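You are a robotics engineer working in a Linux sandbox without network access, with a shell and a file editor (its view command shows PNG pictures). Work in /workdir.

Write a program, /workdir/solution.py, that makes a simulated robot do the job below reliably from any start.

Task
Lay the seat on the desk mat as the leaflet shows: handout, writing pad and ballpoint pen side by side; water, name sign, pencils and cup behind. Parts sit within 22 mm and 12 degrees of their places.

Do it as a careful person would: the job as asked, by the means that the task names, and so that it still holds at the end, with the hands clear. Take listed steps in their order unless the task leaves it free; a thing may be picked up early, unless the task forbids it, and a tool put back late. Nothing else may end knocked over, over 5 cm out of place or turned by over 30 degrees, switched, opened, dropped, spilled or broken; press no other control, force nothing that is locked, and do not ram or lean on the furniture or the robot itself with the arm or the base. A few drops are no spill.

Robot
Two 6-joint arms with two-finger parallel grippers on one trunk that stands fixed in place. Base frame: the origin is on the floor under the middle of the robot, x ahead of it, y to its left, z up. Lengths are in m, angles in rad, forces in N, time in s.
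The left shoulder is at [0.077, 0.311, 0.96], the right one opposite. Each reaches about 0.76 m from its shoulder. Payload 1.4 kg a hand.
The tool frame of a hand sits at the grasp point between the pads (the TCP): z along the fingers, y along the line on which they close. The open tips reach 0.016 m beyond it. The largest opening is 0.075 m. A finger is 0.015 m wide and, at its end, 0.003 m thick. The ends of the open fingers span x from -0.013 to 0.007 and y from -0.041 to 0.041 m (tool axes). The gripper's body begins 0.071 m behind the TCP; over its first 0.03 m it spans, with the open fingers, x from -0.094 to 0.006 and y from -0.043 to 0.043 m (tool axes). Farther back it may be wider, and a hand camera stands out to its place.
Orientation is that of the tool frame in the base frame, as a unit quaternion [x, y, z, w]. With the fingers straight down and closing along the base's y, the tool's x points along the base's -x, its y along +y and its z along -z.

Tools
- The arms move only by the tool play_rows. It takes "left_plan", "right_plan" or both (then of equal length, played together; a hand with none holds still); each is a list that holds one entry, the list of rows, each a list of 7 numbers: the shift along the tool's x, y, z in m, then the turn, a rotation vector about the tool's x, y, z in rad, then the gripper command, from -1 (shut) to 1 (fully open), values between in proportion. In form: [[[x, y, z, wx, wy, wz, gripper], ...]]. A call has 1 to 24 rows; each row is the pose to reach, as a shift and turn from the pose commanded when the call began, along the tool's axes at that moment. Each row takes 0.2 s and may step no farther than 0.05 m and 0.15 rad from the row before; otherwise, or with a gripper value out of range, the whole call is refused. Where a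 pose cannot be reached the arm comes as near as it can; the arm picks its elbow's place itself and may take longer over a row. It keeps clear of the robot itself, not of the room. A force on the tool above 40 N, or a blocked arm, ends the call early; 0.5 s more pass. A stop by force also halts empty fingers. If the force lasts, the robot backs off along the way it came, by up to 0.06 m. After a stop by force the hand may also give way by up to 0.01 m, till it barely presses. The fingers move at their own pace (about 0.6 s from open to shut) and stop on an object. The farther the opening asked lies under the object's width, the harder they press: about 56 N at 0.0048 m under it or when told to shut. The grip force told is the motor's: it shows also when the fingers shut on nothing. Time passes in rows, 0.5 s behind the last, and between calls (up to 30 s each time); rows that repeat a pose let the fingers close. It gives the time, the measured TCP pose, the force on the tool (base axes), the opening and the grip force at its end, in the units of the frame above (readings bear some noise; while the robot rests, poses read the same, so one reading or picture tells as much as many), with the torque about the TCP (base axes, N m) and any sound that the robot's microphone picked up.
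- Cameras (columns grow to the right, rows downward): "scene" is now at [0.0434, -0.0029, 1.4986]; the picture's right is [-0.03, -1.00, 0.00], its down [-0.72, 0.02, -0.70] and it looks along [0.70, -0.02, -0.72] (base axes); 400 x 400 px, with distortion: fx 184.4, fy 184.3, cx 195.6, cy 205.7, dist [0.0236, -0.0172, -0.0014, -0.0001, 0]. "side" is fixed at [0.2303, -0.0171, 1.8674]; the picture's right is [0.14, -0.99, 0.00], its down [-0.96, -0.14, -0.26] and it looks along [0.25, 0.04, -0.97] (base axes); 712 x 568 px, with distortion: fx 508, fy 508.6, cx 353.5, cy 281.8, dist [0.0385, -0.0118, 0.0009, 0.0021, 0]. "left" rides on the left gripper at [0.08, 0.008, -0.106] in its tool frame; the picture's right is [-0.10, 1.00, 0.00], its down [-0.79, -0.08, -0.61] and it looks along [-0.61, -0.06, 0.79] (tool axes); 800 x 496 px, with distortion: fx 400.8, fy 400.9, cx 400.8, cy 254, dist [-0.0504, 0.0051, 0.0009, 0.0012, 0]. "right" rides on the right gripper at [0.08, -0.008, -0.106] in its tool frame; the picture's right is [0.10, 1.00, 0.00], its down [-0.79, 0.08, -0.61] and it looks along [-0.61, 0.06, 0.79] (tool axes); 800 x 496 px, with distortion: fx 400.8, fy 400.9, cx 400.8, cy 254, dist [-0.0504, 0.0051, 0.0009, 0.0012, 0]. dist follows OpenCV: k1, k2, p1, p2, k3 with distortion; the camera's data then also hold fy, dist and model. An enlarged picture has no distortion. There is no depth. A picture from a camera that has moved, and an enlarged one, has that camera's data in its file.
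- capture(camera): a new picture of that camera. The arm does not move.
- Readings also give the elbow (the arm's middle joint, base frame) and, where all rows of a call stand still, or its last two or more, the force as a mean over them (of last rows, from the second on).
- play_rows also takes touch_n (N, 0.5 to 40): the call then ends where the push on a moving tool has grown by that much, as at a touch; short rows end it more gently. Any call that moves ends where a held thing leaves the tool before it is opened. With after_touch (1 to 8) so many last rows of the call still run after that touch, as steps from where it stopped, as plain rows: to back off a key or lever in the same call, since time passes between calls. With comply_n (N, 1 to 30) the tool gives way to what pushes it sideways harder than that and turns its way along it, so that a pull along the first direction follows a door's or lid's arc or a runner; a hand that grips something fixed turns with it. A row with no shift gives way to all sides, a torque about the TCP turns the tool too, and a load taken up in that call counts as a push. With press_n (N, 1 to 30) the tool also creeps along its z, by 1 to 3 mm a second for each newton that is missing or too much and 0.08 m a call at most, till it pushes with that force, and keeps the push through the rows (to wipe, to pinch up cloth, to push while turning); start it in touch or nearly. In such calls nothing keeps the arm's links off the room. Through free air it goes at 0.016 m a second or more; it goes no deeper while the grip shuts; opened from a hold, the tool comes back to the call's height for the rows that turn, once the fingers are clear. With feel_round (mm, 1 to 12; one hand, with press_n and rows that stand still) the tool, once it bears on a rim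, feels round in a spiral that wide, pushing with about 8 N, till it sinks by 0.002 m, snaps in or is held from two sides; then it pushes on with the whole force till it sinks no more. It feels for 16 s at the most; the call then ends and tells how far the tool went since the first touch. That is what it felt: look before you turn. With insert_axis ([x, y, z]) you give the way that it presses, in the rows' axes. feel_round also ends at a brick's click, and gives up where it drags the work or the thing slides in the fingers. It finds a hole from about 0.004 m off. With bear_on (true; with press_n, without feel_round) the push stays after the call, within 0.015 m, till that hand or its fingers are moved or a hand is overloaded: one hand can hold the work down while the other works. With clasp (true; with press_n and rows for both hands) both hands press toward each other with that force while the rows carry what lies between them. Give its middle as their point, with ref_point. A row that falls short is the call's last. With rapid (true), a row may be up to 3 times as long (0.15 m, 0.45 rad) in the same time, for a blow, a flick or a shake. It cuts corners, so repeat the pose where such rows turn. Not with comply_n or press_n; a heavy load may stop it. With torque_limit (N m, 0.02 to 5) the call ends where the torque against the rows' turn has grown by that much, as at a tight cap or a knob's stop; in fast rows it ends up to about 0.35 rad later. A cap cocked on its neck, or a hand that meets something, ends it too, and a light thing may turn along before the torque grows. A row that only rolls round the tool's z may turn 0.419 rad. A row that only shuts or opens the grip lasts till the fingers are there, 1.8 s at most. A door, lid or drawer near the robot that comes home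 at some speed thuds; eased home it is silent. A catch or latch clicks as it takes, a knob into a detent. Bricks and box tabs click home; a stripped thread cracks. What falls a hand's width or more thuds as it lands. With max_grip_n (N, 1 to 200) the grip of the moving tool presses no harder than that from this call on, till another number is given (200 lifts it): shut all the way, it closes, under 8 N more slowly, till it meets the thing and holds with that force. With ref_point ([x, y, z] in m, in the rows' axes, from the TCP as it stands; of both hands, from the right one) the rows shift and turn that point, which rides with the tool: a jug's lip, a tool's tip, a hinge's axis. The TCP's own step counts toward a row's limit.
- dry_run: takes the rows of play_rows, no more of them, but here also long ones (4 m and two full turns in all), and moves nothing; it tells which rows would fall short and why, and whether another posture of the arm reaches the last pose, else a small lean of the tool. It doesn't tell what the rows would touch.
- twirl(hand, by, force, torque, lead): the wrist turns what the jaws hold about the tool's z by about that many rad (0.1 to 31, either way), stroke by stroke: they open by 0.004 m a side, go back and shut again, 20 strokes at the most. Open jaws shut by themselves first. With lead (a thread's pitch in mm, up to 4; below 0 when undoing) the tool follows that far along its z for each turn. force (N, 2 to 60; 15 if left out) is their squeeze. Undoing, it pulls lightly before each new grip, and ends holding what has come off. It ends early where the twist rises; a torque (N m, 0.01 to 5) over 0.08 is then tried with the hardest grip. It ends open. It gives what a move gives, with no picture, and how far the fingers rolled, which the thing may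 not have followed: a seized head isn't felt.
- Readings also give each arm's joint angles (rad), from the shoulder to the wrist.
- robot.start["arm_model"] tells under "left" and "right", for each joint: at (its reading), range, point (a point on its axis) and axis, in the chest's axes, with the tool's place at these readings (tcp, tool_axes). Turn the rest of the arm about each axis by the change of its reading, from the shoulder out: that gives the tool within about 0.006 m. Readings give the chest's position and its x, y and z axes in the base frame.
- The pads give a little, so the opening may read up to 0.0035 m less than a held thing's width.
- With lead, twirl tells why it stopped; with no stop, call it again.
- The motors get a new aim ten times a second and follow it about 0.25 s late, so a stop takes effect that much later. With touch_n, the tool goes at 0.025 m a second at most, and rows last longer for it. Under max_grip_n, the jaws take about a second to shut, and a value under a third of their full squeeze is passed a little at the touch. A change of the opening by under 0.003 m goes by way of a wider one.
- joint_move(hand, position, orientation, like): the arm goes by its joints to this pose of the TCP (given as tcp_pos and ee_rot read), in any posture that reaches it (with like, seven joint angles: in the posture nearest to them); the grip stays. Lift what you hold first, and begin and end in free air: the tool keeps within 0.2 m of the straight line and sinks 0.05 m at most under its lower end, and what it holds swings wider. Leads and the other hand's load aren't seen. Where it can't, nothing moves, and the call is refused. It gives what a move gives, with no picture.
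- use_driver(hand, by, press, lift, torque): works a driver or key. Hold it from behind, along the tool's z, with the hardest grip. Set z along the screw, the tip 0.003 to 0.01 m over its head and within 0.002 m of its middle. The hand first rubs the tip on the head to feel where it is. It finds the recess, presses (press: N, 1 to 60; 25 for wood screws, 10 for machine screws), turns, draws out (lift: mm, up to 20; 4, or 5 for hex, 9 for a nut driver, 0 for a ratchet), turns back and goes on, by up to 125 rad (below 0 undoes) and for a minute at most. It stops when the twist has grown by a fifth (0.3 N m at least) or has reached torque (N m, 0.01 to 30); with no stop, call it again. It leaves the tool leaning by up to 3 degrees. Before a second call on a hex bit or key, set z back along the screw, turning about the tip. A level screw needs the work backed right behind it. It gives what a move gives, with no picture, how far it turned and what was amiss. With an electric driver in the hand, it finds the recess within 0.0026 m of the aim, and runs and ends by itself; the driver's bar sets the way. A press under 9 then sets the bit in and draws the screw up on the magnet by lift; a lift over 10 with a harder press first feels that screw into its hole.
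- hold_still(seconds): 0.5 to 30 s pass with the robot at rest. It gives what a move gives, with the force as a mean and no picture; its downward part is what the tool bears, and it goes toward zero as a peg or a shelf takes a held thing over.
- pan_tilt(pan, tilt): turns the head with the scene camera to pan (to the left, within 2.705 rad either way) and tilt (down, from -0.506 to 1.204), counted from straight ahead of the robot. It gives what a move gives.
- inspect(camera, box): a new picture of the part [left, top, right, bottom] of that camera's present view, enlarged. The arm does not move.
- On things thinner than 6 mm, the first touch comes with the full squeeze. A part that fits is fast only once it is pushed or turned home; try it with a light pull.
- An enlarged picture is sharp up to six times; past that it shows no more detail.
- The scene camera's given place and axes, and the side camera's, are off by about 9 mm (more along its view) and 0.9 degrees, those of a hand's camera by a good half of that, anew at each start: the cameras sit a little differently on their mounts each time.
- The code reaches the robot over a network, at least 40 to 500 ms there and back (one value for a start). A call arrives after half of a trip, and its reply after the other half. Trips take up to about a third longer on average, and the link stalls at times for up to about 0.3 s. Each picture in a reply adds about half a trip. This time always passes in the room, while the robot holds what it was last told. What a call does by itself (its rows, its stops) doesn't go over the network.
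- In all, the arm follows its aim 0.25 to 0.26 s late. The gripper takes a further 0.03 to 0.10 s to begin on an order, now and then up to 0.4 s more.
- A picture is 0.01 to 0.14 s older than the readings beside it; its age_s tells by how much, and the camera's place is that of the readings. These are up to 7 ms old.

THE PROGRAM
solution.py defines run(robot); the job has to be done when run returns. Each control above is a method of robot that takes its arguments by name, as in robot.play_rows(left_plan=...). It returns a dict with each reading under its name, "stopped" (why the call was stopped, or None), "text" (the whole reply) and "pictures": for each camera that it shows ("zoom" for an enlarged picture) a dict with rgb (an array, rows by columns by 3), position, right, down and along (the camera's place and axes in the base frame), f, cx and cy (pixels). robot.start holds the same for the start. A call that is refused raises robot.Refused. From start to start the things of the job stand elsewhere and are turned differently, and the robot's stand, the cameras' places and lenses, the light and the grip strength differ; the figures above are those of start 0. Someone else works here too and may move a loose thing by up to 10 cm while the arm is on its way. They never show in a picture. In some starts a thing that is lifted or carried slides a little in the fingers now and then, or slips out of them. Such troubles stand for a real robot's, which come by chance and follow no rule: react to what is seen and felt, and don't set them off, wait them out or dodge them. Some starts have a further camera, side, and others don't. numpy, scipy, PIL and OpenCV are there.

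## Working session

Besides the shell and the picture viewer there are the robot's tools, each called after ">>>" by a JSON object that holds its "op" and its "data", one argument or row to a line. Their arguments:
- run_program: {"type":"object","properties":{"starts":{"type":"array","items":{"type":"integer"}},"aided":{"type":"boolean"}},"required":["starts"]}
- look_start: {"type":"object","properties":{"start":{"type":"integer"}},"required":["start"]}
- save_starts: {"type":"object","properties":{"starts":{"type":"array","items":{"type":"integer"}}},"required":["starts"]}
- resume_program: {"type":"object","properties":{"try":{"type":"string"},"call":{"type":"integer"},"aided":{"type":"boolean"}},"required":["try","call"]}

Start 0 reads:
time: 0.0
left_tcp_pos: [0.2593, 0.4642, 1.0088]
left_ee_rot: [-0.001, 1.0, 0.004, -0.002]
left_contact_force: [0.3, 0.8, 0.2]
left_ft_torque: [-0.01, 0.0, 0.0]
left_finger_gap: 0.0752
left_grasp_force: 0.2
left_joint angles: [-0.59, 0.084, 0.0, 1.625, 1.431, 1.578, -0.588]
left_elbow: [0.0966, 0.3233, 1.2229]
right_tcp_pos: [0.2635, -0.4618, 1.0117]
right_ee_rot: [0.001, 1.0, -0.004, 0.001]
right_contact_force: [0.6, 0.1, 0.2]
right_ft_torque: [0.02, -0.02, -0.02]
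right_finger_gap: 0.0748
right_grasp_force: 0.1
right_joint angles: [-0.576, 0.091, 0.0, 1.606, 1.44, 1.578, -0.572]
right_elbow: [0.0949, -0.3242, 1.2232]
chest position: [0.0002, 0.0001, 0.9599]
chest axes: [[1.0, 0.0, 0.0], [0.0, 1.0, 0.0], [0.0, 0.0, 1.0]]
head pan, tilt: [-0.033, 0.801]
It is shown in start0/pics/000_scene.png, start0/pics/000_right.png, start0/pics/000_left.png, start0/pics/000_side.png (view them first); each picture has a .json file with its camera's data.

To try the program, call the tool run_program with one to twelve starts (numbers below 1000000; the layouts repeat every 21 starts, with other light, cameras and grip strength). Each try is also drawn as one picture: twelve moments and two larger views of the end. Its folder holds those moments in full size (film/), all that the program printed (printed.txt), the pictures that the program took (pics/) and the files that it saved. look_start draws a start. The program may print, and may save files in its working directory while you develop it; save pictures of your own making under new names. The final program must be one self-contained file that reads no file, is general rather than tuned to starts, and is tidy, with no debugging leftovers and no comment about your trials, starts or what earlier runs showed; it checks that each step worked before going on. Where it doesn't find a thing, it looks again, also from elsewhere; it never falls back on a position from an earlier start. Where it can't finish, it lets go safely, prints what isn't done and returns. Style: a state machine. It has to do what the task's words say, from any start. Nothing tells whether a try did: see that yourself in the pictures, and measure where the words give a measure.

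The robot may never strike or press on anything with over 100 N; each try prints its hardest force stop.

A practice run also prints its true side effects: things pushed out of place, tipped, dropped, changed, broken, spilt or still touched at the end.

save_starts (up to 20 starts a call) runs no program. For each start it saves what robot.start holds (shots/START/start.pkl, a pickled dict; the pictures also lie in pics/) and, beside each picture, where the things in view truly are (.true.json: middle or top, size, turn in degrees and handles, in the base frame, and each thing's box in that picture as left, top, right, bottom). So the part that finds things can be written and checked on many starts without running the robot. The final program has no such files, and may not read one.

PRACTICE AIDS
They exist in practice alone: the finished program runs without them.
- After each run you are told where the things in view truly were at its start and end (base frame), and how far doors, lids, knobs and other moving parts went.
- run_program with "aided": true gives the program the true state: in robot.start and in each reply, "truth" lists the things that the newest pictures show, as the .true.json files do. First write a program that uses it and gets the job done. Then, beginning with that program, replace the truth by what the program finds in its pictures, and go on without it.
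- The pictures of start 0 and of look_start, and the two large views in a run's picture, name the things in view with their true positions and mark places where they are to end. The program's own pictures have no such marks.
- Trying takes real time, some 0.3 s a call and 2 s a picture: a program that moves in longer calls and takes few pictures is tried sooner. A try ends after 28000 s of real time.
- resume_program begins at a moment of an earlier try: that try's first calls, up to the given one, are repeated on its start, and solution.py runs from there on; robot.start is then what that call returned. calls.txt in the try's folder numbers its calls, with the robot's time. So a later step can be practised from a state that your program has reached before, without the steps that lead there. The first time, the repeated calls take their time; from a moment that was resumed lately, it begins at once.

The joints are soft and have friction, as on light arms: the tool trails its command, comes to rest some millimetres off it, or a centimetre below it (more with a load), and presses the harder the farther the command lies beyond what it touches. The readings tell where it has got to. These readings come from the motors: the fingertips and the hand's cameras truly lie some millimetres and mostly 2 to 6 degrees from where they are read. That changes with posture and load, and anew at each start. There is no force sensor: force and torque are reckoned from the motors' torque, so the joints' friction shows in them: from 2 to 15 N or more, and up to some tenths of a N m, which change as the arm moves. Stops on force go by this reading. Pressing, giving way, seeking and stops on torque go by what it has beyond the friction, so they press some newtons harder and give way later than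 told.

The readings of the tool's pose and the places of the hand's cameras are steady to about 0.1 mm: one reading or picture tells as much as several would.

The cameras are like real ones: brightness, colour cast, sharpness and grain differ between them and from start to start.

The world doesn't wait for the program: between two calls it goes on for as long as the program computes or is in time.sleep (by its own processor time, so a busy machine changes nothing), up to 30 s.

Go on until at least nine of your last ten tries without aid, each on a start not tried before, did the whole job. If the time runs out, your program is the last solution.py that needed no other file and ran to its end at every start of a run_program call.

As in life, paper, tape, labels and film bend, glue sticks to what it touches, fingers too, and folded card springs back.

```bash
cd /workdir; ls -laR . | head -50; cat start0/pics/*.json; nproc; python -V; pip list 2>/dev/null
```

```text
.:
total 16
drwxr-xr-x  4 agent agent 4096 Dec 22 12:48 .
drwxr-xr-x 22 root  root  4096 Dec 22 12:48 ..
drwxr-xr-x  2 agent agent 4096 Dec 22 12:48 pics
drwxr-xr-x  3 agent agent 4096 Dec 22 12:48 start0

./pics:
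total 8
drwxr-xr-x 2 agent agent 4096 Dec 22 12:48 .
drwxr-xr-x 4 agent agent 4096 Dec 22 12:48 ..

./start0:
total 12
drwxr-xr-x 3 agent agent 4096 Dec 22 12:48 .
drwxr-xr-x 4 agent agent 4096 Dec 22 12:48 ..
drwxr-xr-x 2 agent agent 4096 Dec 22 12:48 pics

./start0/pics:
total 1600
drwxr-xr-x 2 agent agent   4096 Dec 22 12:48 .
drwxr-xr-x 3 agent agent   4096 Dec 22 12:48 ..
-rw-r--r-- 1 agent agent    277 Jan  1  1970 000_left.json
-rw-r--r-- 1 agent agent 431159 Jan  1  1970 000_left.png
-rw-r--r-- 1 agent agent    277 Jan  1  1970 000_right.json
-rw-r--r-- 1 agent agent 427779 Jan  1  1970 000_right.png
-rw-r--r-- 1 agent agent    279 Jan  1  1970 000_scene.json
-rw-r--r-- 1 agent agent 223821 Jan  1  1970 000_scene.png
-rw-r--r-- 1 agent agent    277 Jan  1  1970 000_side.json
-rw-r--r-- 1 agent agent 521697 Jan  1  1970 000_side.png
{"position": [0.1806, 0.4719, 1.1141], "right": [0.0952, 0.9954, 0.0073], "down": [0.7885, -0.0799, 0.6099], "along": [0.6077, -0.0523, -0.7925], "f": 400.8, "cx": 400.8, "cy": 254.0, "fy": 400.9, "dist": [-0.0504, 0.0051, 0.0009, 0.0012, 0], "model": "radial", "age_s": 0.018}{"position": [0.1845, -0.4682, 1.1188], "right": [-0.0964, 0.9953, -0.0078], "down": [0.7861, 0.081, 0.6128], "along": [0.6106, 0.0529, -0.7902], "f": 400.8, "cx": 400.8, "cy": 254.0, "fy": 400.9, "dist": [-0.0504, 0.0051, 0.0009, 0.0012, 0], "model": "radial", "age_s": 0.022}{"position": [0.0434, -0.0029, 1.4986], "right": [-0.0323, -0.9995, 0.0], "down": [-0.718, 0.0232, -0.6957], "along": [0.6953, -0.0225, -0.7183], "f": 184.4, "cx": 195.6, "cy": 205.7, "fy": 184.3, "dist": [0.0236, -0.0172, -0.0014, -0.0001, 0], "model": "radial", "age_s": 0.044}{"position": [0.2303, -0.0171, 1.8674], "right": [0.1439, -0.9896, 0.0], "down": [-0.9564, -0.1391, -0.2567], "along":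 [0.2541, 0.0369, -0.9665], "f": 508.0, "cx": 353.5, "cy": 281.8, "fy": 508.6, "dist": [0.0385, -0.0118, 0.0009, 0.0021, 0], "model": "radial", "age_s": 0.045}2
Python 3.13.15
```

View /workdir/start0/pics/000_scene.png

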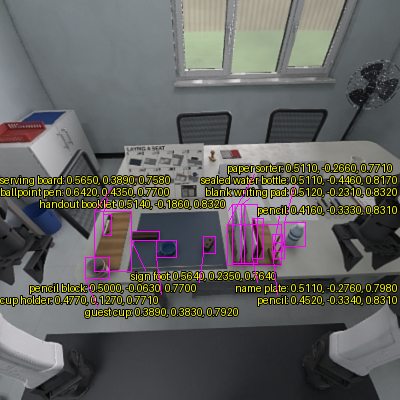

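View /workdir/start0/pics/000_side.png

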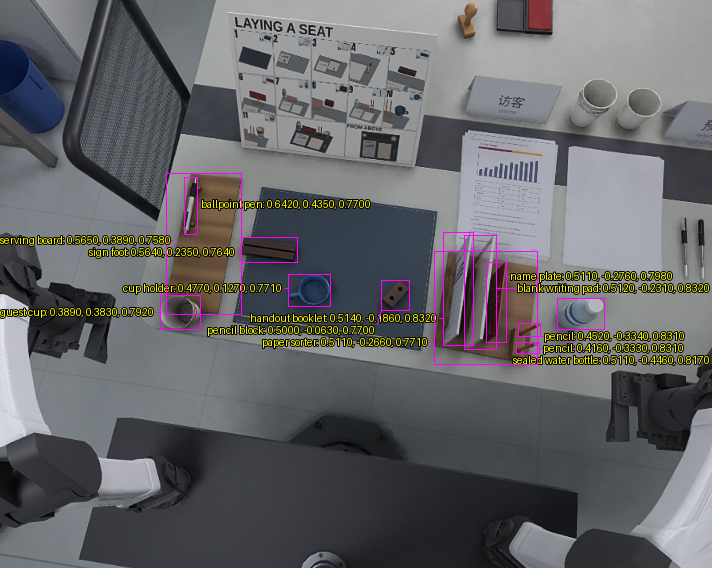

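View /workdir/start0/pics/000_left.png

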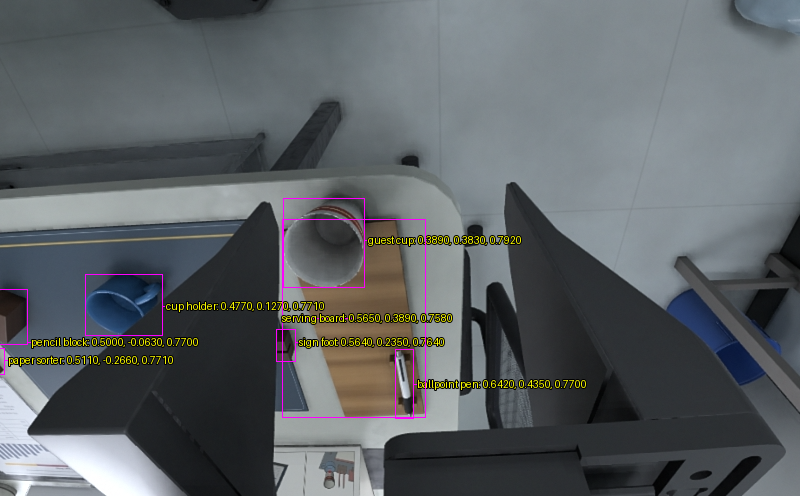

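View /workdir/start0/pics/000_right.png

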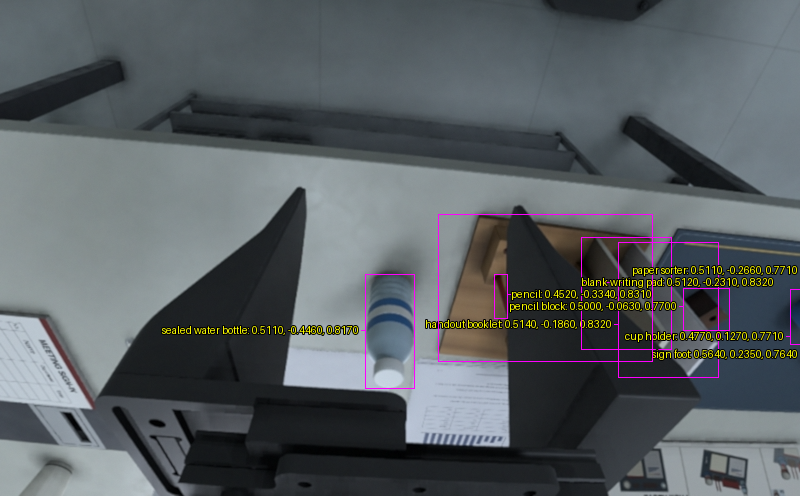

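>>> {"op": "save_starts", "data": {
  "starts": [0,1,2,3,4,5,6,7,8,9,10,11,12,13,14,15,16,17,18,19]
}}

```text
shots/0: start.pkl, pics/000_scene.true.json, pics/000_right.true.json, pics/000_left.true.json, pics/000_side.true.json
shots/1: start.pkl, pics/000_scene.true.json, pics/000_right.true.json, pics/000_left.true.json, pics/000_side.true.json
shots/2: start.pkl, pics/000_scene.true.json, pics/000_right.true.json, pics/000_left.true.json, pics/000_side.true.json
shots/3: start.pkl, pics/000_scene.true.json, pics/000_right.true.json, pics/000_left.true.json, pics/000_side.true.json
shots/4: start.pkl, pics/000_scene.true.json, pics/000_right.true.json, pics/000_left.true.json, pics/000_side.true.json
shots/5: start.pkl, pics/000_scene.true.json, pics/000_right.true.json, pics/000_left.true.json, pics/000_side.true.json
shots/6: start.pkl, pics/000_scene.true.json, pics/000_right.true.json, pics/000_left.true.json, pics/000_side.true.json
shots/7: start.pkl, pics/000_scene.true.json, pics/000_right.true.json, pics/000_left.true.json, pics/000_side.true.json
shots/8: start.pkl, pics/000_scene.true.json, pics/000_right.true.json, pics/000_left.true.json, pics/000_side.true.json
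shots/9: start.pkl, pics/000_scene.true.json, pics/000_right.true.json, pics/000_left.true.json, pics/000_side.true.json
shots/10: start.pkl, pics/000_scene.true.json, pics/000_right.true.json, pics/000_left.true.json, pics/000_side.true.json
shots/11: start.pkl, pics/000_scene.true.json, pics/000_right.true.json, pics/000_left.true.json, pics/000_side.true.json
shots/12: start.pkl, pics/000_scene.true.json, pics/000_right.true.json, pics/000_left.true.json, pics/000_side.true.json
shots/13: start.pkl, pics/000_scene.true.json, pics/000_right.true.json, pics/000_left.true.json, pics/000_side.true.json
shots/14: start.pkl, pics/000_scene.true.json, pics/000_right.true.json, pics/000_left.true.json, pics/000_side.true.json
shots/15: start.pkl, pics/000_scene.true.json, pics/000_right.true.json, pics/000_left.true.json, pics/000_side.true.json
shots/16: start.pkl, pics/000_scene.true.json, pics/000_right.true.json, pics/000_left.true.json, pics/000_side.true.json
shots/17: start.pkl, pics/000_scene.true.json, pics/000_right.true.json, pics/000_left.true.json, pics/000_side.true.json
shots/18: start.pkl, pics/000_scene.true.json, pics/000_right.true.json, pics/000_left.true.json, pics/000_side.true.json
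shots/19: start.pkl, pics/000_scene.true.json, pics/000_right.true.json, pics/000_left.true.json, pics/000_side.true.json
```

>>> {"op": "look_start", "data": {
  "start": 1
}}

```text
time: 0.0
left_tcp_pos: [0.2774, 0.4365, 0.9722]
left_ee_rot: [-0.002, 1.0, 0.005, 0.0]
left_contact_force: [0.0, 0.3, 0.5]
left_ft_torque: [0.03, -0.01, 0.01]
left_finger_gap: 0.075
left_grasp_force: 0.1
left_joint angles: [-0.476, 0.082, 0.0, 1.77, 1.285, 1.58, -0.473]
left_elbow: [0.0977, 0.3212, 1.2241]
right_tcp_pos: [0.2412, -0.4865, 0.973]
right_ee_rot: [0.001, 1.0, -0.003, -0.002]
right_contact_force: [-0.8, 0.3, 0.0]
right_ft_torque: [0.03, -0.02, 0.0]
right_finger_gap: 0.0748
right_grasp_force: 0.0
right_joint angles: [-0.688, 0.075, 0.0, 1.775, 1.29, 1.58, -0.688]
right_elbow: [0.0901, -0.3224, 1.2233]
chest position: [0.0001, -0.0, 0.9598]
chest axes: [[1.0, 0.0, 0.0], [0.0, 1.0, 0.0], [0.0, 0.0, 1.0]]
head pan, tilt: [-0.003, 1.035]
pictures: runs/002_start1/pics/000_scene.png, runs/002_start1/pics/000_right.png, runs/002_start1/pics/000_left.png, runs/002_start1/pics/000_side.png
```

```bash
cd /workdir; cat shots/0/pics/000_scene.true.json; echo; python -c "
import pickle
d=pickle.load(open('shots/0/start.pkl','rb'))
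for k,v in d.items():
    if k=='pictures':
        for c,p in v.items(): print(c,{a:(b.shape if a=='rgb' else b) for a,b in p.items()})
    else: print(k,':',v)
"; ls shots/*/pics/*side.png; python -c "
import cv2,scipy,numpy;print(cv2.__version__,scipy.__version__,numpy.__version__)"; python -c "import torch"; python -c "import sklearn"; python -c "import matplotlib"; which gcc g++ cc; free -g
```

```text
{"time_s": 0.0, "things": [{"name": "handout booklet", "centre": [0.514, -0.186, 0.832], "size": [0.148, 0.21, 0.004], "yaw": 94.0, "tilt": 90, "foot_top_z": [0.758, 0.906], "box": [232, 204, 244, 263]}, {"name": "blank writing pad", "centre": [0.512, -0.231, 0.832], "size": [0.148, 0.21, 0.006], "yaw": 97.0, "tilt": 90, "foot_top_z": [0.758, 0.906], "box": [241, 204, 257, 263]}, {"name": "ballpoint pen", "centre": [0.642, 0.435, 0.77], "size": [0.012, 0.014, 0.141], "yaw": 93.0, "tilt": 90, "foot_top_z": [0.761, 0.778], "box": [103, 214, 111, 235]}, {"name": "sign foot", "centre": [0.564, 0.235, 0.764], "size": [0.12, 0.036, 0.022], "yaw": 90.0, "tilt": 0, "foot_top_z": [0.753, 0.775], "box": [131, 231, 159, 240]}, {"name": "name plate", "centre": [0.511, -0.276, 0.798], "size": [0.16, 0.003, 0.08], "yaw": -2.0, "tilt": 0, "foot_top_z": [0.758, 0.838], "box": [252, 218, 263, 258]}, {"name": "sealed water bottle", "centre": [0.511, -0.446, 0.817], "size": [0.051, 0.051, 0.134], "yaw": 98.0, "tilt": 0, "foot_top_z": [0.75, 0.883], "box": [284, 222, 305, 246]}, {"name": "pencil block", "centre": [0.5, -0.063, 0.77], "size": [0.056, 0.03, 0.034], "yaw": -33.0, "tilt": 0, "foot_top_z": [0.753, 0.787], "box": [203, 236, 215, 253]}, {"name": "pencil", "centre": [0.416, -0.333, 0.831], "size": [0.007, 0.007, 0.146], "yaw": -92.0, "tilt": 0, "foot_top_z": [0.758, 0.904], "box":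 [274, 242, 284, 258]}, {"name": "pencil", "centre": [0.452, -0.334, 0.831], "size": [0.007, 0.007, 0.146], "yaw": -92.0, "tilt": 0, "foot_top_z": [0.758, 0.904], "box": [272, 234, 282, 251]}, {"name": "cup holder", "centre": [0.477, 0.127, 0.771], "size": [0.095, 0.066, 0.036], "yaw": 113.0, "tilt": 0, "foot_top_z": [0.753, 0.789], "box": [156, 240, 176, 257]}, {"name": "guest cup", "centre": [0.389, 0.383, 0.792], "size": [0.069, 0.067, 0.076], "yaw": -102.0, "tilt": 10, "foot_top_z": [0.747, 0.837], "box": [85, 257, 109, 278]}, {"name": "paper sorter", "centre": [0.511, -0.266, 0.771], "size": [0.2, 0.22, 0.043], "yaw": -92.0, "tilt": 0, "foot_top_z": [0.75, 0.793], "box": [227, 224, 281, 265]}, {"name": "serving board", "centre": [0.565, 0.389, 0.758], "size": [0.12, 0.33, 0.017], "yaw": -87.0, "tilt": 0, "foot_top_z": [0.75, 0.767], "box": [94, 211, 131, 271]}]}
stopped : None
text : time: 0.0
left_tcp_pos: [0.2593, 0.4642, 1.0088]
left_ee_rot: [-0.001, 1.0, 0.004, -0.002]
left_contact_force: [0.3, 0.8, 0.2]
left_ft_torque: [-0.01, 0.0, 0.0]
left_finger_gap: 0.0752
left_grasp_force: 0.2
left_joint angles: [-0.59, 0.084, 0.0, 1.625, 1.431, 1.578, -0.588]
left_elbow: [0.0966, 0.3233, 1.2229]
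right_tcp_pos: [0.2635, -0.4618, 1.0117]
right_ee_rot: [0.001, 1.0, -0.004, 0.001]
right_contact_force: [0.6, 0.1, 0.2]
right_ft_torque: [0.02, -0.02, -0.02]
right_finger_gap: 0.0748
right_grasp_force: 0.1
right_joint angles: [-0.576, 0.091, 0.0, 1.606, 1.44, 1.578, -0.572]
right_elbow: [0.0949, -0.3242, 1.2232]
chest position: [0.0002, 0.0001, 0.9599]
chest axes: [[1.0, 0.0, 0.0], [0.0, 1.0, 0.0], [0.0, 0.0, 1.0]]
head pan, tilt: [-0.033, 0.801]
time : 0.0
left_tcp_pos : [0.2593, 0.4642, 1.0088]
left_ee_rot : [-0.001, 1.0, 0.004, -0.002]
left_contact_force : [0.3, 0.8, 0.2]
left_ft_torque : [-0.01, 0.0, 0.0]
left_finger_gap : 0.0752
left_grasp_force : 0.2
left_joint angles : [-0.59, 0.084, 0.0, 1.625, 1.431, 1.578, -0.588]
left_elbow : [0.0966, 0.3233, 1.2229]
right_tcp_pos : [0.2635, -0.4618, 1.0117]
right_ee_rot : [0.001, 1.0, -0.004, 0.001]
right_contact_force : [0.6, 0.1, 0.2]
right_ft_torque : [0.02, -0.02, -0.02]
right_finger_gap : 0.0748
right_grasp_force : 0.1
right_joint angles : [-0.576, 0.091, 0.0, 1.606, 1.44, 1.578, -0.572]
right_elbow : [0.0949, -0.3242, 1.2232]
chest position : [0.0002, 0.0001, 0.9599]
chest axes : [[1.0, 0.0, 0.0], [0.0, 1.0, 0.0], [0.0, 0.0, 1.0]]
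head pan, tilt : [-0.033, 0.801]
scene {'position': array([ 0.0434, -0.0029,  1.4986]), 'right': array([-0.0323, -0.9995,  0.    ]), 'down': array([-0.718 ,  0.0232, -0.6957]), 'along': array([ 0.6953, -0.0225, -0.7183]), 'f': 184.4, 'cx': 195.6, 'cy': 205.7, 'fy': 184.3, 'dist': array([ 0.0236, -0.0172, -0.0014, -0.0001,  0.    ]), 'model': 'radial', 'age_s': 0.044, 'rgb': (400, 400, 3)}
right {'position': array([ 0.1845, -0.4682,  1.1188]), 'right': array([-0.0964,  0.9953, -0.0078]), 'down': array([0.7861, 0.081 , 0.6128]), 'along': array([ 0.6106,  0.0529, -0.7902]), 'f': 400.8, 'cx': 400.8, 'cy': 254.0, 'fy': 400.9, 'dist': array([-0.0504,  0.0051,  0.0009,  0.0012,  0.    ]), 'model': 'radial', 'age_s': 0.022, 'rgb': (496, 800, 3)}
left {'position': array([0.1806, 0.4719, 1.1141]), 'right': array([0.0952, 0.9954, 0.0073]), 'down': array([ 0.7885, -0.0799,  0.6099]), 'along': array([ 0.6077, -0.0523, -0.7925]), 'f': 400.8, 'cx': 400.8, 'cy': 254.0, 'fy': 400.9, 'dist': array([-0.0504,  0.0051,  0.0009,  0.0012,  0.    ]), 'model': 'radial', 'age_s': 0.018, 'rgb': (496, 800, 3)}
side {'position': array([ 0.2303, -0.0171,  1.8674]), 'right': array([ 0.1439, -0.9896,  0.    ]), 'down': array([-0.9564, -0.1391, -0.2567]), 'along': array([ 0.2541,  0.0369, -0.9665]), 'f': 508.0, 'cx': 353.5, 'cy': 281.8, 'fy': 508.6, 'dist': array([ 0.0385, -0.0118,  0.0009,  0.0021,  0.    ]), 'model': 'radial', 'age_s': 0.045, 'rgb': (568, 712, 3)}
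arm_model : {'left': {'at': [-0.58975, 0.08465, 0.0, 1.62438, 1.43134, 1.5776, -0.5887], 'range': [[-2.58309, 3.01942], [-1.53589, 2.05949], [0.0, 0.0], [0.03491, 3.05433], [-1.53589, 1.53589], [0.03491, 3.10669], [-2.05949, 2.05949]], 'point': [[0.06, 0.3, -0.0409], [0.0766, 0.3111, 0.0], [0.0766, 0.3111, 0.0], [0.0952, 0.3235, 0.2631], [0.3037, 0.4631, 0.2887], [0.3366, 0.4851, 0.2148], [0.3037, 0.4634, 0.1794]], 'axis': [[0.0, 0.0, -1.0], [-0.5562, 0.8311, 0.0], [0.0, 0.0, 0.0], [-0.5562, 0.8311, 0.0], [-0.5562, 0.8311, 0.0], [0.8311, 0.5562, 0.0013], [0.0027, -0.0063, 1.0]], 'slides': [False, False, False, False, False, False, False], 'tcp': [0.2593, 0.4641, 0.0486], 'tool_axes': [[-1.0, -0.0011, 0.0027], [-0.0011, 1.0, 0.0063], [-0.0027, 0.0063, -1.0]]}, 'right': {'at': [-0.57561, 0.09023, 0.0, 1.6057, 1.44007, 1.57743, -0.57334], 'range': [[-2.58309, 3.01942], [-1.53589, 2.05949], [0.0, 0.0], [0.03491, 3.05433], [-1.53589, 1.53589], [0.03491, 3.10669], [-2.05949, 2.05949]], 'point': [[0.06, -0.3, -0.0409], [0.0768, -0.3109, 0.0], [0.0768, -0.3109, 0.0], [0.0967, -0.3238, 0.2629], [0.3069, -0.4602, 0.2919], [0.3404, -0.482, 0.2181], [0.3073, -0.4608, 0.1826]], 'axis': [[0.0, 0.0, 1.0], [0.5444, 0.8388, 0.0], [0.0, 0.0, 0.0], [0.5444, 0.8388, 0.0], [0.5444, 0.8388, 0.0], [-0.8388, 0.5444, -0.0057], [0.0012, -0.0086, -1.0]], 'slides': [False, False, False, False, False, False, False], 'tcp': [0.2635, -0.4618, 0.0515], 'tool_axes': [[-1.0, 0.0024, -0.0012], [0.0024, 1.0, -0.0086], [0.0012, -0.0086, -1.0]]}}
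shots/0/pics/000_side.png
shots/1/pics/000_side.png
shots/10/pics/000_side.png
shots/11/pics/000_side.png
shots/12/pics/000_side.png
shots/13/pics/000_side.png
shots/14/pics/000_side.png
shots/15/pics/000_side.png
shots/16/pics/000_side.png
shots/17/pics/000_side.png
shots/18/pics/000_side.png
shots/19/pics/000_side.png
shots/2/pics/000_side.png
shots/3/pics/000_side.png
shots/4/pics/000_side.png
shots/5/pics/000_side.png
shots/6/pics/000_side.png
shots/7/pics/000_side.png
shots/8/pics/000_side.png
shots/9/pics/000_side.png
4.12.0 1.16.1 2.3.5
               total        used        free      shared  buff/cache   available
Mem:               3           0           3           0           0           3
Swap:              0           0           0Traceback (most recent call last):
  File "<string>", line 1, in <module>
    import torch
ModuleNotFoundError: No module named 'torch'
Traceback (most recent call last):
  File "<string>", line 1, in <module>
    import sklearn
ModuleNotFoundError: No module named 'sklearn'
Traceback (most recent call last):
  File "<string>", line 1, in <module>
    import matplotlib
ModuleNotFoundError: No module named 'matplotlib'
which: no gcc in (/usr/local/sbin:/usr/local/bin:/usr/sbin:/usr/bin:/sbin:/bin)
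which: no g++ in (/usr/local/sbin:/usr/local/bin:/usr/sbin:/usr/bin:/sbin:/bin)
which: no cc in (/usr/local/sbin:/usr/local/bin:/usr/sbin:/usr/bin:/sbin:/bin)
```

View /workdir/runs/002_start1/pics/000_side.png

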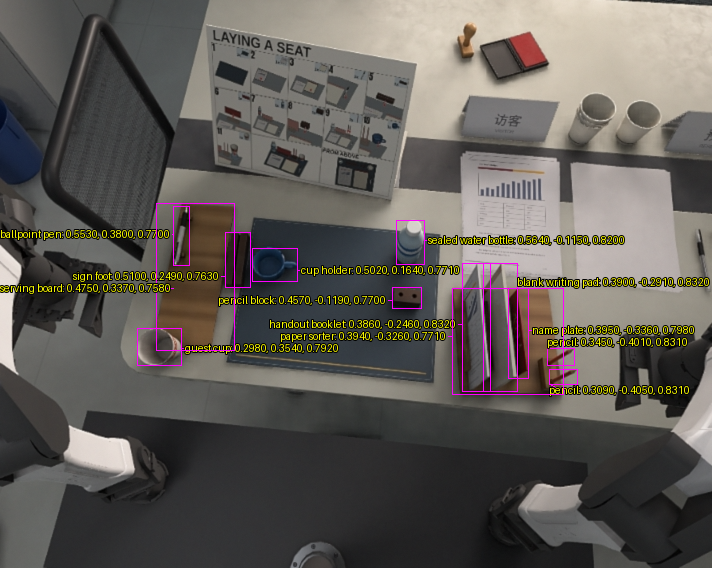

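```bash
cd /workdir; cat > survey.py <<'E'
import json,pickle,numpy as np,cv2,glob,os,sys
S=sorted(int(s) for s in os.listdir('shots'))
for s in S:
    T={}
    for f in glob.glob(f'shots/{s}/pics/*.true.json'):
        for t in json.load(open(f))['things']:
            T[(t['name'],tuple(t['centre']))]=t
    print(s,' | '.join(f"{k[0].split()[-1]} {t['centre'][0]:.3f},{t['centre'][1]:.3f},{t['centre'][2]:.3f} y{t['yaw']:.0f} t{t['tilt']}" for k,t in sorted(T.items())))
E
python survey.py
python - <<'E'
import pickle,numpy as np,cv2
ims=[]
for s in range(2,8):
    d=pickle.load(open(f'/workdir/shots/{s}/start.pkl','rb'))
    ims.append(d['pictures']['side']['rgb'][:440,:,::-1])
cv2.imwrite('/workdir/pics/m.png',np.vstack([np.hstack(ims[i:i+2]) for i in (0,2,4)]))
E
cat > solution.py <<'E'
import cv2
def run(robot):
    r=robot.inspect(camera='side',box=[215,0,455,190])
    print(r['text'],{k:v for k,v in r['pictures']['zoom'].items() if k!='rgb'},r['pictures']['zoom']['rgb'].shape)
    r=robot.inspect(camera='scene',box=[115,135,215,205])
    print(r['text'],{k:v for k,v in r['pictures']['zoom'].items() if k!='rgb'},r['pictures']['zoom']['rgb'].shape)
    r=robot.inspect(camera='side',box=[325,100,435,175])
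    r=robot.inspect(camera='scene',box=[80,190,310,290])
    print(r['text'],{k:v for k,v in r['pictures']['zoom'].items() if k!='rgb'},r['pictures']['zoom']['rgb'].shape)
    r=robot.inspect(camera='side',box=[230,25,340,110])
    r=robot.inspect(camera='side',box=[330,35,440,125])
    r=robot.inspect(camera='side',box=[235,85,345,170])
E
```

```text
0 pen 0.642,0.435,0.770 y93 t90 | pad 0.512,-0.231,0.832 y97 t90 | holder 0.477,0.127,0.771 y113 t0 | cup 0.389,0.383,0.792 y-102 t10 | booklet 0.514,-0.186,0.832 y94 t90 | plate 0.511,-0.276,0.798 y-2 t0 | sorter 0.511,-0.266,0.771 y-92 t0 | pencil 0.416,-0.333,0.831 y-92 t0 | pencil 0.452,-0.334,0.831 y-92 t0 | block 0.500,-0.063,0.770 y-33 t0 | bottle 0.511,-0.446,0.817 y98 t0 | board 0.565,0.389,0.758 y-87 t0 | foot 0.564,0.235,0.764 y90 t0
1 pen 0.553,0.380,0.770 y92 t90 | pad 0.390,-0.291,0.832 y104 t90 | holder 0.502,0.164,0.771 y-86 t0 | cup 0.298,0.354,0.792 y169 t10 | booklet 0.386,-0.246,0.832 y102 t90 | plate 0.395,-0.336,0.798 y6 t0 | sorter 0.394,-0.326,0.771 y-84 t0 | pencil 0.309,-0.405,0.831 y-84 t0 | pencil 0.345,-0.401,0.831 y-84 t0 | block 0.457,-0.119,0.770 y-91 t0 | bottle 0.564,-0.115,0.820 y-5 t0 | board 0.475,0.337,0.758 y-88 t0 | foot 0.510,0.249,0.763 y-177 t5
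2 pen 0.636,0.334,0.770 y96 t90 | pad 0.496,-0.331,0.832 y93 t90 | holder 0.618,0.014,0.771 y114 t0 | cup 0.416,0.293,0.793 y130 t0 | booklet 0.501,-0.286,0.832 y90 t90 | plate 0.492,-0.376,0.798 y-6 t0 | sorter 0.493,-0.366,0.771 y-96 t0 | pencil 0.394,-0.425,0.831 y-96 t0 | pencil 0.429,-0.429,0.831 y-96 t0 | block 0.384,-0.164,0.769 y107 t6 | bottle 0.703,-0.262,0.818 y-118 t3 | board 0.561,0.285,0.758 y-84 t0 | foot 0.520,0.037,0.764 y95 t0
3 pen 0.582,0.380,0.770 y86 t90 | pad 0.463,-0.283,0.832 y100 t90 | holder 0.671,0.054,0.771 y-127 t5 | mat 0.505,0.025,0.751 y-90 t0 | cup 0.389,0.380,0.793 y-166 t0 | booklet 0.462,-0.238,0.832 y98 t90 | plate 0.464,-0.328,0.798 y1 t0 | sorter 0.464,-0.318,0.771 y-89 t0 | pencil 0.373,-0.390,0.831 y-89 t0 | pencil 0.409,-0.389,0.831 y-89 t0 | block 0.346,-0.146,0.770 y-157 t0 | bottle 0.663,-0.143,0.820 y-173 t0 | board 0.500,0.345,0.758 y-94 t0 | foot 0.486,0.034,0.764 y-77 t0
4 pen 0.491,0.269,0.770 y91 t90 | pad 0.337,-0.375,0.832 y96 t90 | holder 0.550,-0.009,0.771 y97 t0 | cup 0.328,0.233,0.793 y171 t0 | booklet 0.340,-0.328,0.832 y87 t93 | plate 0.335,-0.420,0.798 y-3 t0 | sorter 0.336,-0.410,0.771 y-93 t0 | pencil 0.240,-0.475,0.831 y-93 t0 | pencil 0.276,-0.477,0.831 y-93 t0 | block 0.341,-0.579,0.767 y25 t0 | bottle 0.506,-0.324,0.818 y-15 t4 | board 0.412,0.227,0.758 y-89 t0 | foot 0.457,0.325,0.761 y-11 t0
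5 pen 0.590,0.388,0.770 y91 t90 | pad 0.436,-0.307,0.832 y101 t90 | holder 0.642,0.201,0.771 y-28 t0 | cup 0.420,0.332,0.793 y-146 t0 | booklet 0.434,-0.262,0.832 y99 t90 | plate 0.437,-0.352,0.798 y2 t0 | sorter 0.437,-0.342,0.771 y-88 t0 | pencil 0.348,-0.415,0.831 y-88 t0 | pencil 0.384,-0.414,0.831 y-88 t0 | block 0.528,-0.158,0.770 y82 t0 | bottle 0.580,-0.331,0.818 y103 t4 | board 0.511,0.347,0.758 y-89 t0 | foot 0.478,-0.001,0.764 y-74 t0
6 pen 0.566,0.367,0.770 y90 t90 | pad 0.446,-0.307,0.832 y105 t90 | holder 0.532,0.046,0.771 y30 t0 | cup 0.384,0.328,0.793 y-105 t0 | booklet 0.441,-0.262,0.832 y103 t90 | plate 0.451,-0.352,0.798 y6 t0 | sorter 0.450,-0.342,0.771 y-84 t0 | pencil 0.366,-0.422,0.831 y-84 t0 | pencil 0.402,-0.418,0.831 y-84 t0 | block 0.598,-0.089,0.770 y-37 t0 | bottle 0.416,-0.164,0.820 y92 t0 | board 0.486,0.326,0.758 y-90 t0 | foot 0.424,0.035,0.764 y99 t0
7 pen 0.534,0.421,0.770 y90 t90 | pad 0.386,-0.231,0.832 y98 t90 | holder 0.487,0.150,0.771 y126 t0 | cup 0.313,0.398,0.793 y-86 t0 | booklet 0.387,-0.186,0.832 y99 t90 | plate 0.385,-0.276,0.798 y-1 t0 | sorter 0.385,-0.266,0.771 y-91 t0 | pencil 0.292,-0.335,0.831 y-91 t0 | pencil 0.328,-0.335,0.831 y-91 t0 | block 0.652,-0.146,0.767 y158 t0 | bottle 0.548,-0.461,0.776 y-151 t90 | board 0.455,0.380,0.758 y-90 t0 | foot 0.570,0.327,0.766 y81 t0
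8 pen 0.522,0.484,0.770 y90 t90 | pad 0.398,-0.177,0.832 y105 t90 | holder 0.428,0.256,0.771 y20 t0 | cup 0.308,0.462,0.793 y-43 t0 | booklet 0.397,-0.132,0.832 y151 t90 | plate 0.400,-0.222,0.798 y2 t0 | sorter 0.400,-0.212,0.771 y-88 t0 | pencil 0.310,-0.285,0.831 y-88 t0 | pencil 0.346,-0.284,0.831 y-88 t0 | block 0.383,-0.339,0.771 y86 t9 | bottle 0.370,-0.489,0.817 y64 t0 | board 0.442,0.443,0.758 y-90 t0 | foot 0.536,0.122,0.764 y55 t0
9 pen 0.654,0.281,0.770 y88 t90 | pad 0.489,-0.376,0.832 y93 t90 | holder 0.541,0.044,0.771 y-45 t0 | cup 0.449,0.247,0.793 y-92 t0 | booklet 0.494,-0.332,0.832 y91 t90 | plate 0.485,-0.421,0.798 y-6 t0 | sorter 0.486,-0.411,0.771 y-96 t0 | pencil 0.387,-0.472,0.831 y-96 t0 | pencil 0.423,-0.475,0.831 y-96 t0 | block 0.449,-0.244,0.770 y18 t0 | bottle 0.619,-0.245,0.820 y-107 t0 | board 0.574,0.243,0.758 y-92 t0 | foot 0.726,0.173,0.766 y61 t2
10 pen 0.623,0.439,0.770 y91 t90 | pad 0.482,-0.226,0.832 y98 t90 | holder 0.404,0.273,0.771 y83 t0 | cup 0.419,0.393,0.793 y-89 t0 | booklet 0.483,-0.181,0.832 y96 t90 | plate 0.482,-0.271,0.798 y-1 t0 | sorter 0.482,-0.261,0.771 y-91 t0 | pencil 0.389,-0.330,0.831 y-91 t0 | pencil 0.425,-0.330,0.831 y-91 t0 | block 0.433,-0.462,0.767 y66 t0 | bottle 0.742,-0.042,0.818 y55 t4 | board 0.544,0.396,0.758 y-89 t0 | foot 0.721,0.152,0.764 y94 t8
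11 pen 0.584,0.421,0.770 y90 t90 | pad 0.448,-0.230,0.832 y99 t90 | holder 0.539,0.091,0.771 y148 t0 | cup 0.456,0.403,0.793 y66 t0 | booklet 0.448,-0.185,0.832 y96 t90 | plate 0.448,-0.275,0.798 y0 t0 | sorter 0.448,-0.265,0.771 y-90 t0 | pencil 0.356,-0.335,0.831 y-90 t0 | pencil 0.392,-0.335,0.831 y-90 t0 | block 0.632,-0.122,0.770 y44 t0 | bottle 0.541,-0.460,0.817 y-68 t0 | board 0.505,0.380,0.758 y-90 t0 | foot 0.553,0.336,0.766 y-105 t0Traceback (most recent call last):
  File "/workdir/survey.py", line 8, in <module>
    print(s,' | '.join(f"{k[0].split()[-1]} {t['centre'][0]:.3f},{t['centre'][1]:.3f},{t['centre'][2]:.3f} y{t['yaw']:.0f} t{t['tilt']}" for k,t in sorted(T.items())))
            ~~~~~~~~~~^^^^^^^^^^^^^^^^^^^^^^^^^^^^^^^^^^^^^^^^^^^^^^^^^^^^^^^^^^^^^^^^^^^^^^^^^^^^^^^^^^^^^^^^^^^^^^^^^^^^^^^^^^^^^^^^^^^^^^^^^^^^^^^^^^^^^^^^^^^^^^^^
  File "/workdir/survey.py", line 8, in <genexpr>
    print(s,' | '.join(f"{k[0].split()[-1]} {t['centre'][0]:.3f},{t['centre'][1]:.3f},{t['centre'][2]:.3f} y{t['yaw']:.0f} t{t['tilt']}" for k,t in sorted(T.items())))
                                                                                                             ~^^^^^^^
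KeyError: 'yaw'
```

View /workdir/pics/m.png

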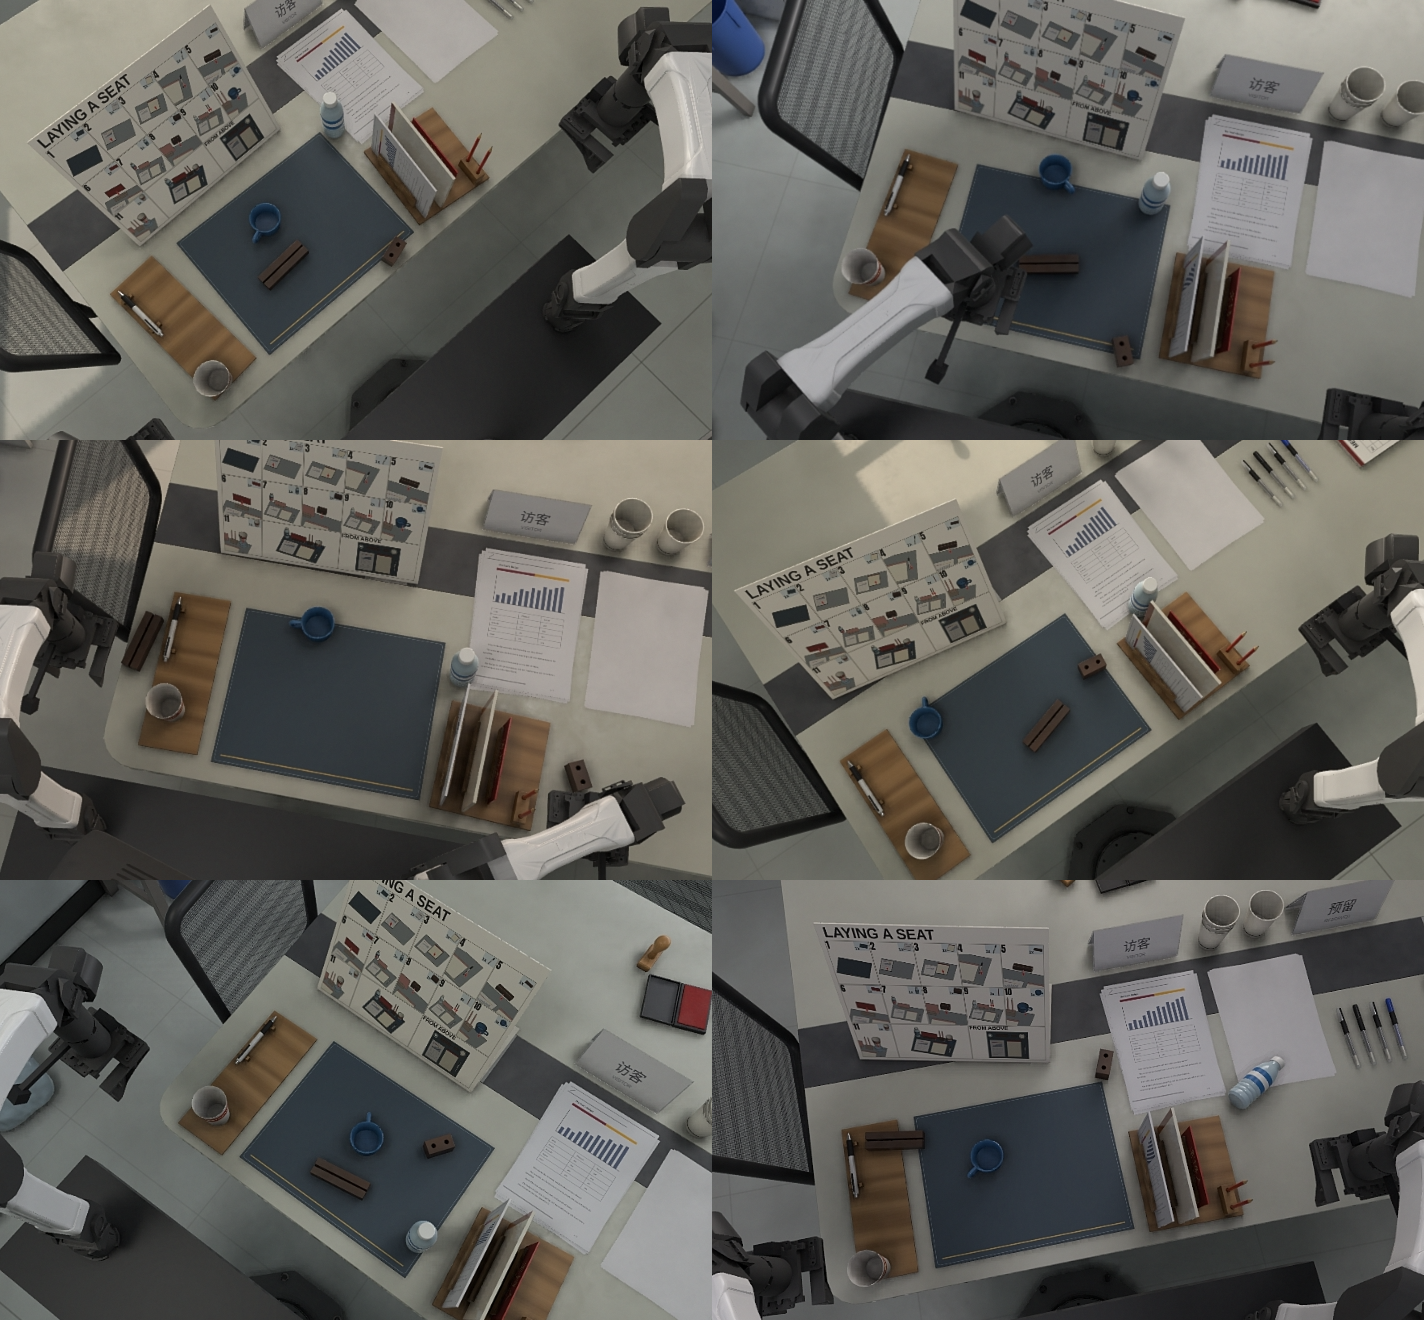

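>>> {"op": "run_program", "data": {
  "starts": [0],
  "aided": true
}}

```text
start 0: the program ran to its end; ended at 2 s after 7 calls; force stops 0; side effects: none; picture: runs/003_start0/film.png
truly, at the start (base frame, m): handout booklet middle [0.514, -0.186, 0.832], turned 94.0 degrees; blank writing pad middle [0.512, -0.231, 0.832], turned 97.0 degrees; ballpoint pen middle [0.642, 0.435, 0.77], turned 93.0 degrees; sign foot middle [0.564, 0.235, 0.764], turned 90.0 degrees; name plate middle [0.511, -0.276, 0.798], turned -2.0 degrees; sealed water bottle middle [0.511, -0.446, 0.817], turned 98.0 degrees; pencil block middle [0.5, -0.063, 0.77], turned -33.0 degrees; pencil middle [0.416, -0.333, 0.831], turned -92.0 degrees; pencil middle [0.452, -0.334, 0.831], turned -92.0 degrees; cup holder middle [0.477, 0.127, 0.771], turned 113.0 degrees; guest cup middle [0.389, 0.383, 0.792], turned -102.0 degrees; paper sorter middle [0.511, -0.266, 0.771], turned -92.0 degrees; serving board middle [0.565, 0.389, 0.758], turned -87.0 degrees
truly, at the end (base frame, m): handout booklet middle [0.514, -0.186, 0.832], turned 94.0 degrees; blank writing pad middle [0.512, -0.231, 0.832], turned 97.0 degrees; ballpoint pen middle [0.642, 0.435, 0.77], turned 93.0 degrees; sign foot middle [0.564, 0.235, 0.764], turned 90.0 degrees; name plate middle [0.511, -0.276, 0.798], turned -2.0 degrees; sealed water bottle middle [0.511, -0.446, 0.817], turned 98.0 degrees; pencil block middle [0.5, -0.063, 0.77], turned -33.0 degrees; pencil middle [0.416, -0.333, 0.831], turned -92.0 degrees; pencil middle [0.452, -0.334, 0.831], turned -92.0 degrees; cup holder middle [0.477, 0.127, 0.771], turned 113.0 degrees; guest cup middle [0.389, 0.383,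 0.792], turned -102.0 degrees; paper sorter middle [0.511, -0.266, 0.771], turned -92.0 degrees; serving board middle [0.565, 0.389, 0.758], turned -87.0 degrees
2.97 times; it has an f, cx and cy of its own {'position': array([ 0.2303, -0.0171,  1.8674]), 'right': array([ 0.1439, -0.9896,  0.    ]), 'down': array([-0.9564, -0.1391, -0.2567]), 'along': array([ 0.2541,  0.0369, -0.9665]), 'f': 1511.2, 'cx': 411.2, 'cy': 836.3, 'age_s': 0.025} (571, 712, 3)
4.01 times; it has an f, cx and cy of its own {'position': array([ 0.0434, -0.0029,  1.4986]), 'right': array([-0.0323, -0.9995,  0.    ]), 'down': array([-0.718 ,  0.0232, -0.6957]), 'along': array([ 0.6953, -0.0225, -0.7183]), 'f': 740.1, 'cx': 322.2, 'cy': 342.4, 'age_s': 0.044} (400, 400, 3)
1.75 times; it has an f, cx and cy of its own {'position': array([ 0.0434, -0.0029,  1.4986]), 'right': array([-0.0323, -0.9995,  0.    ]), 'down': array([-0.718 ,  0.0232, -0.6957]), 'along': array([ 0.6953, -0.0225, -0.7183]), 'f': 322.7, 'cx': 200.9, 'cy': 140.0, 'age_s': 0.033} (400, 400, 3)
```

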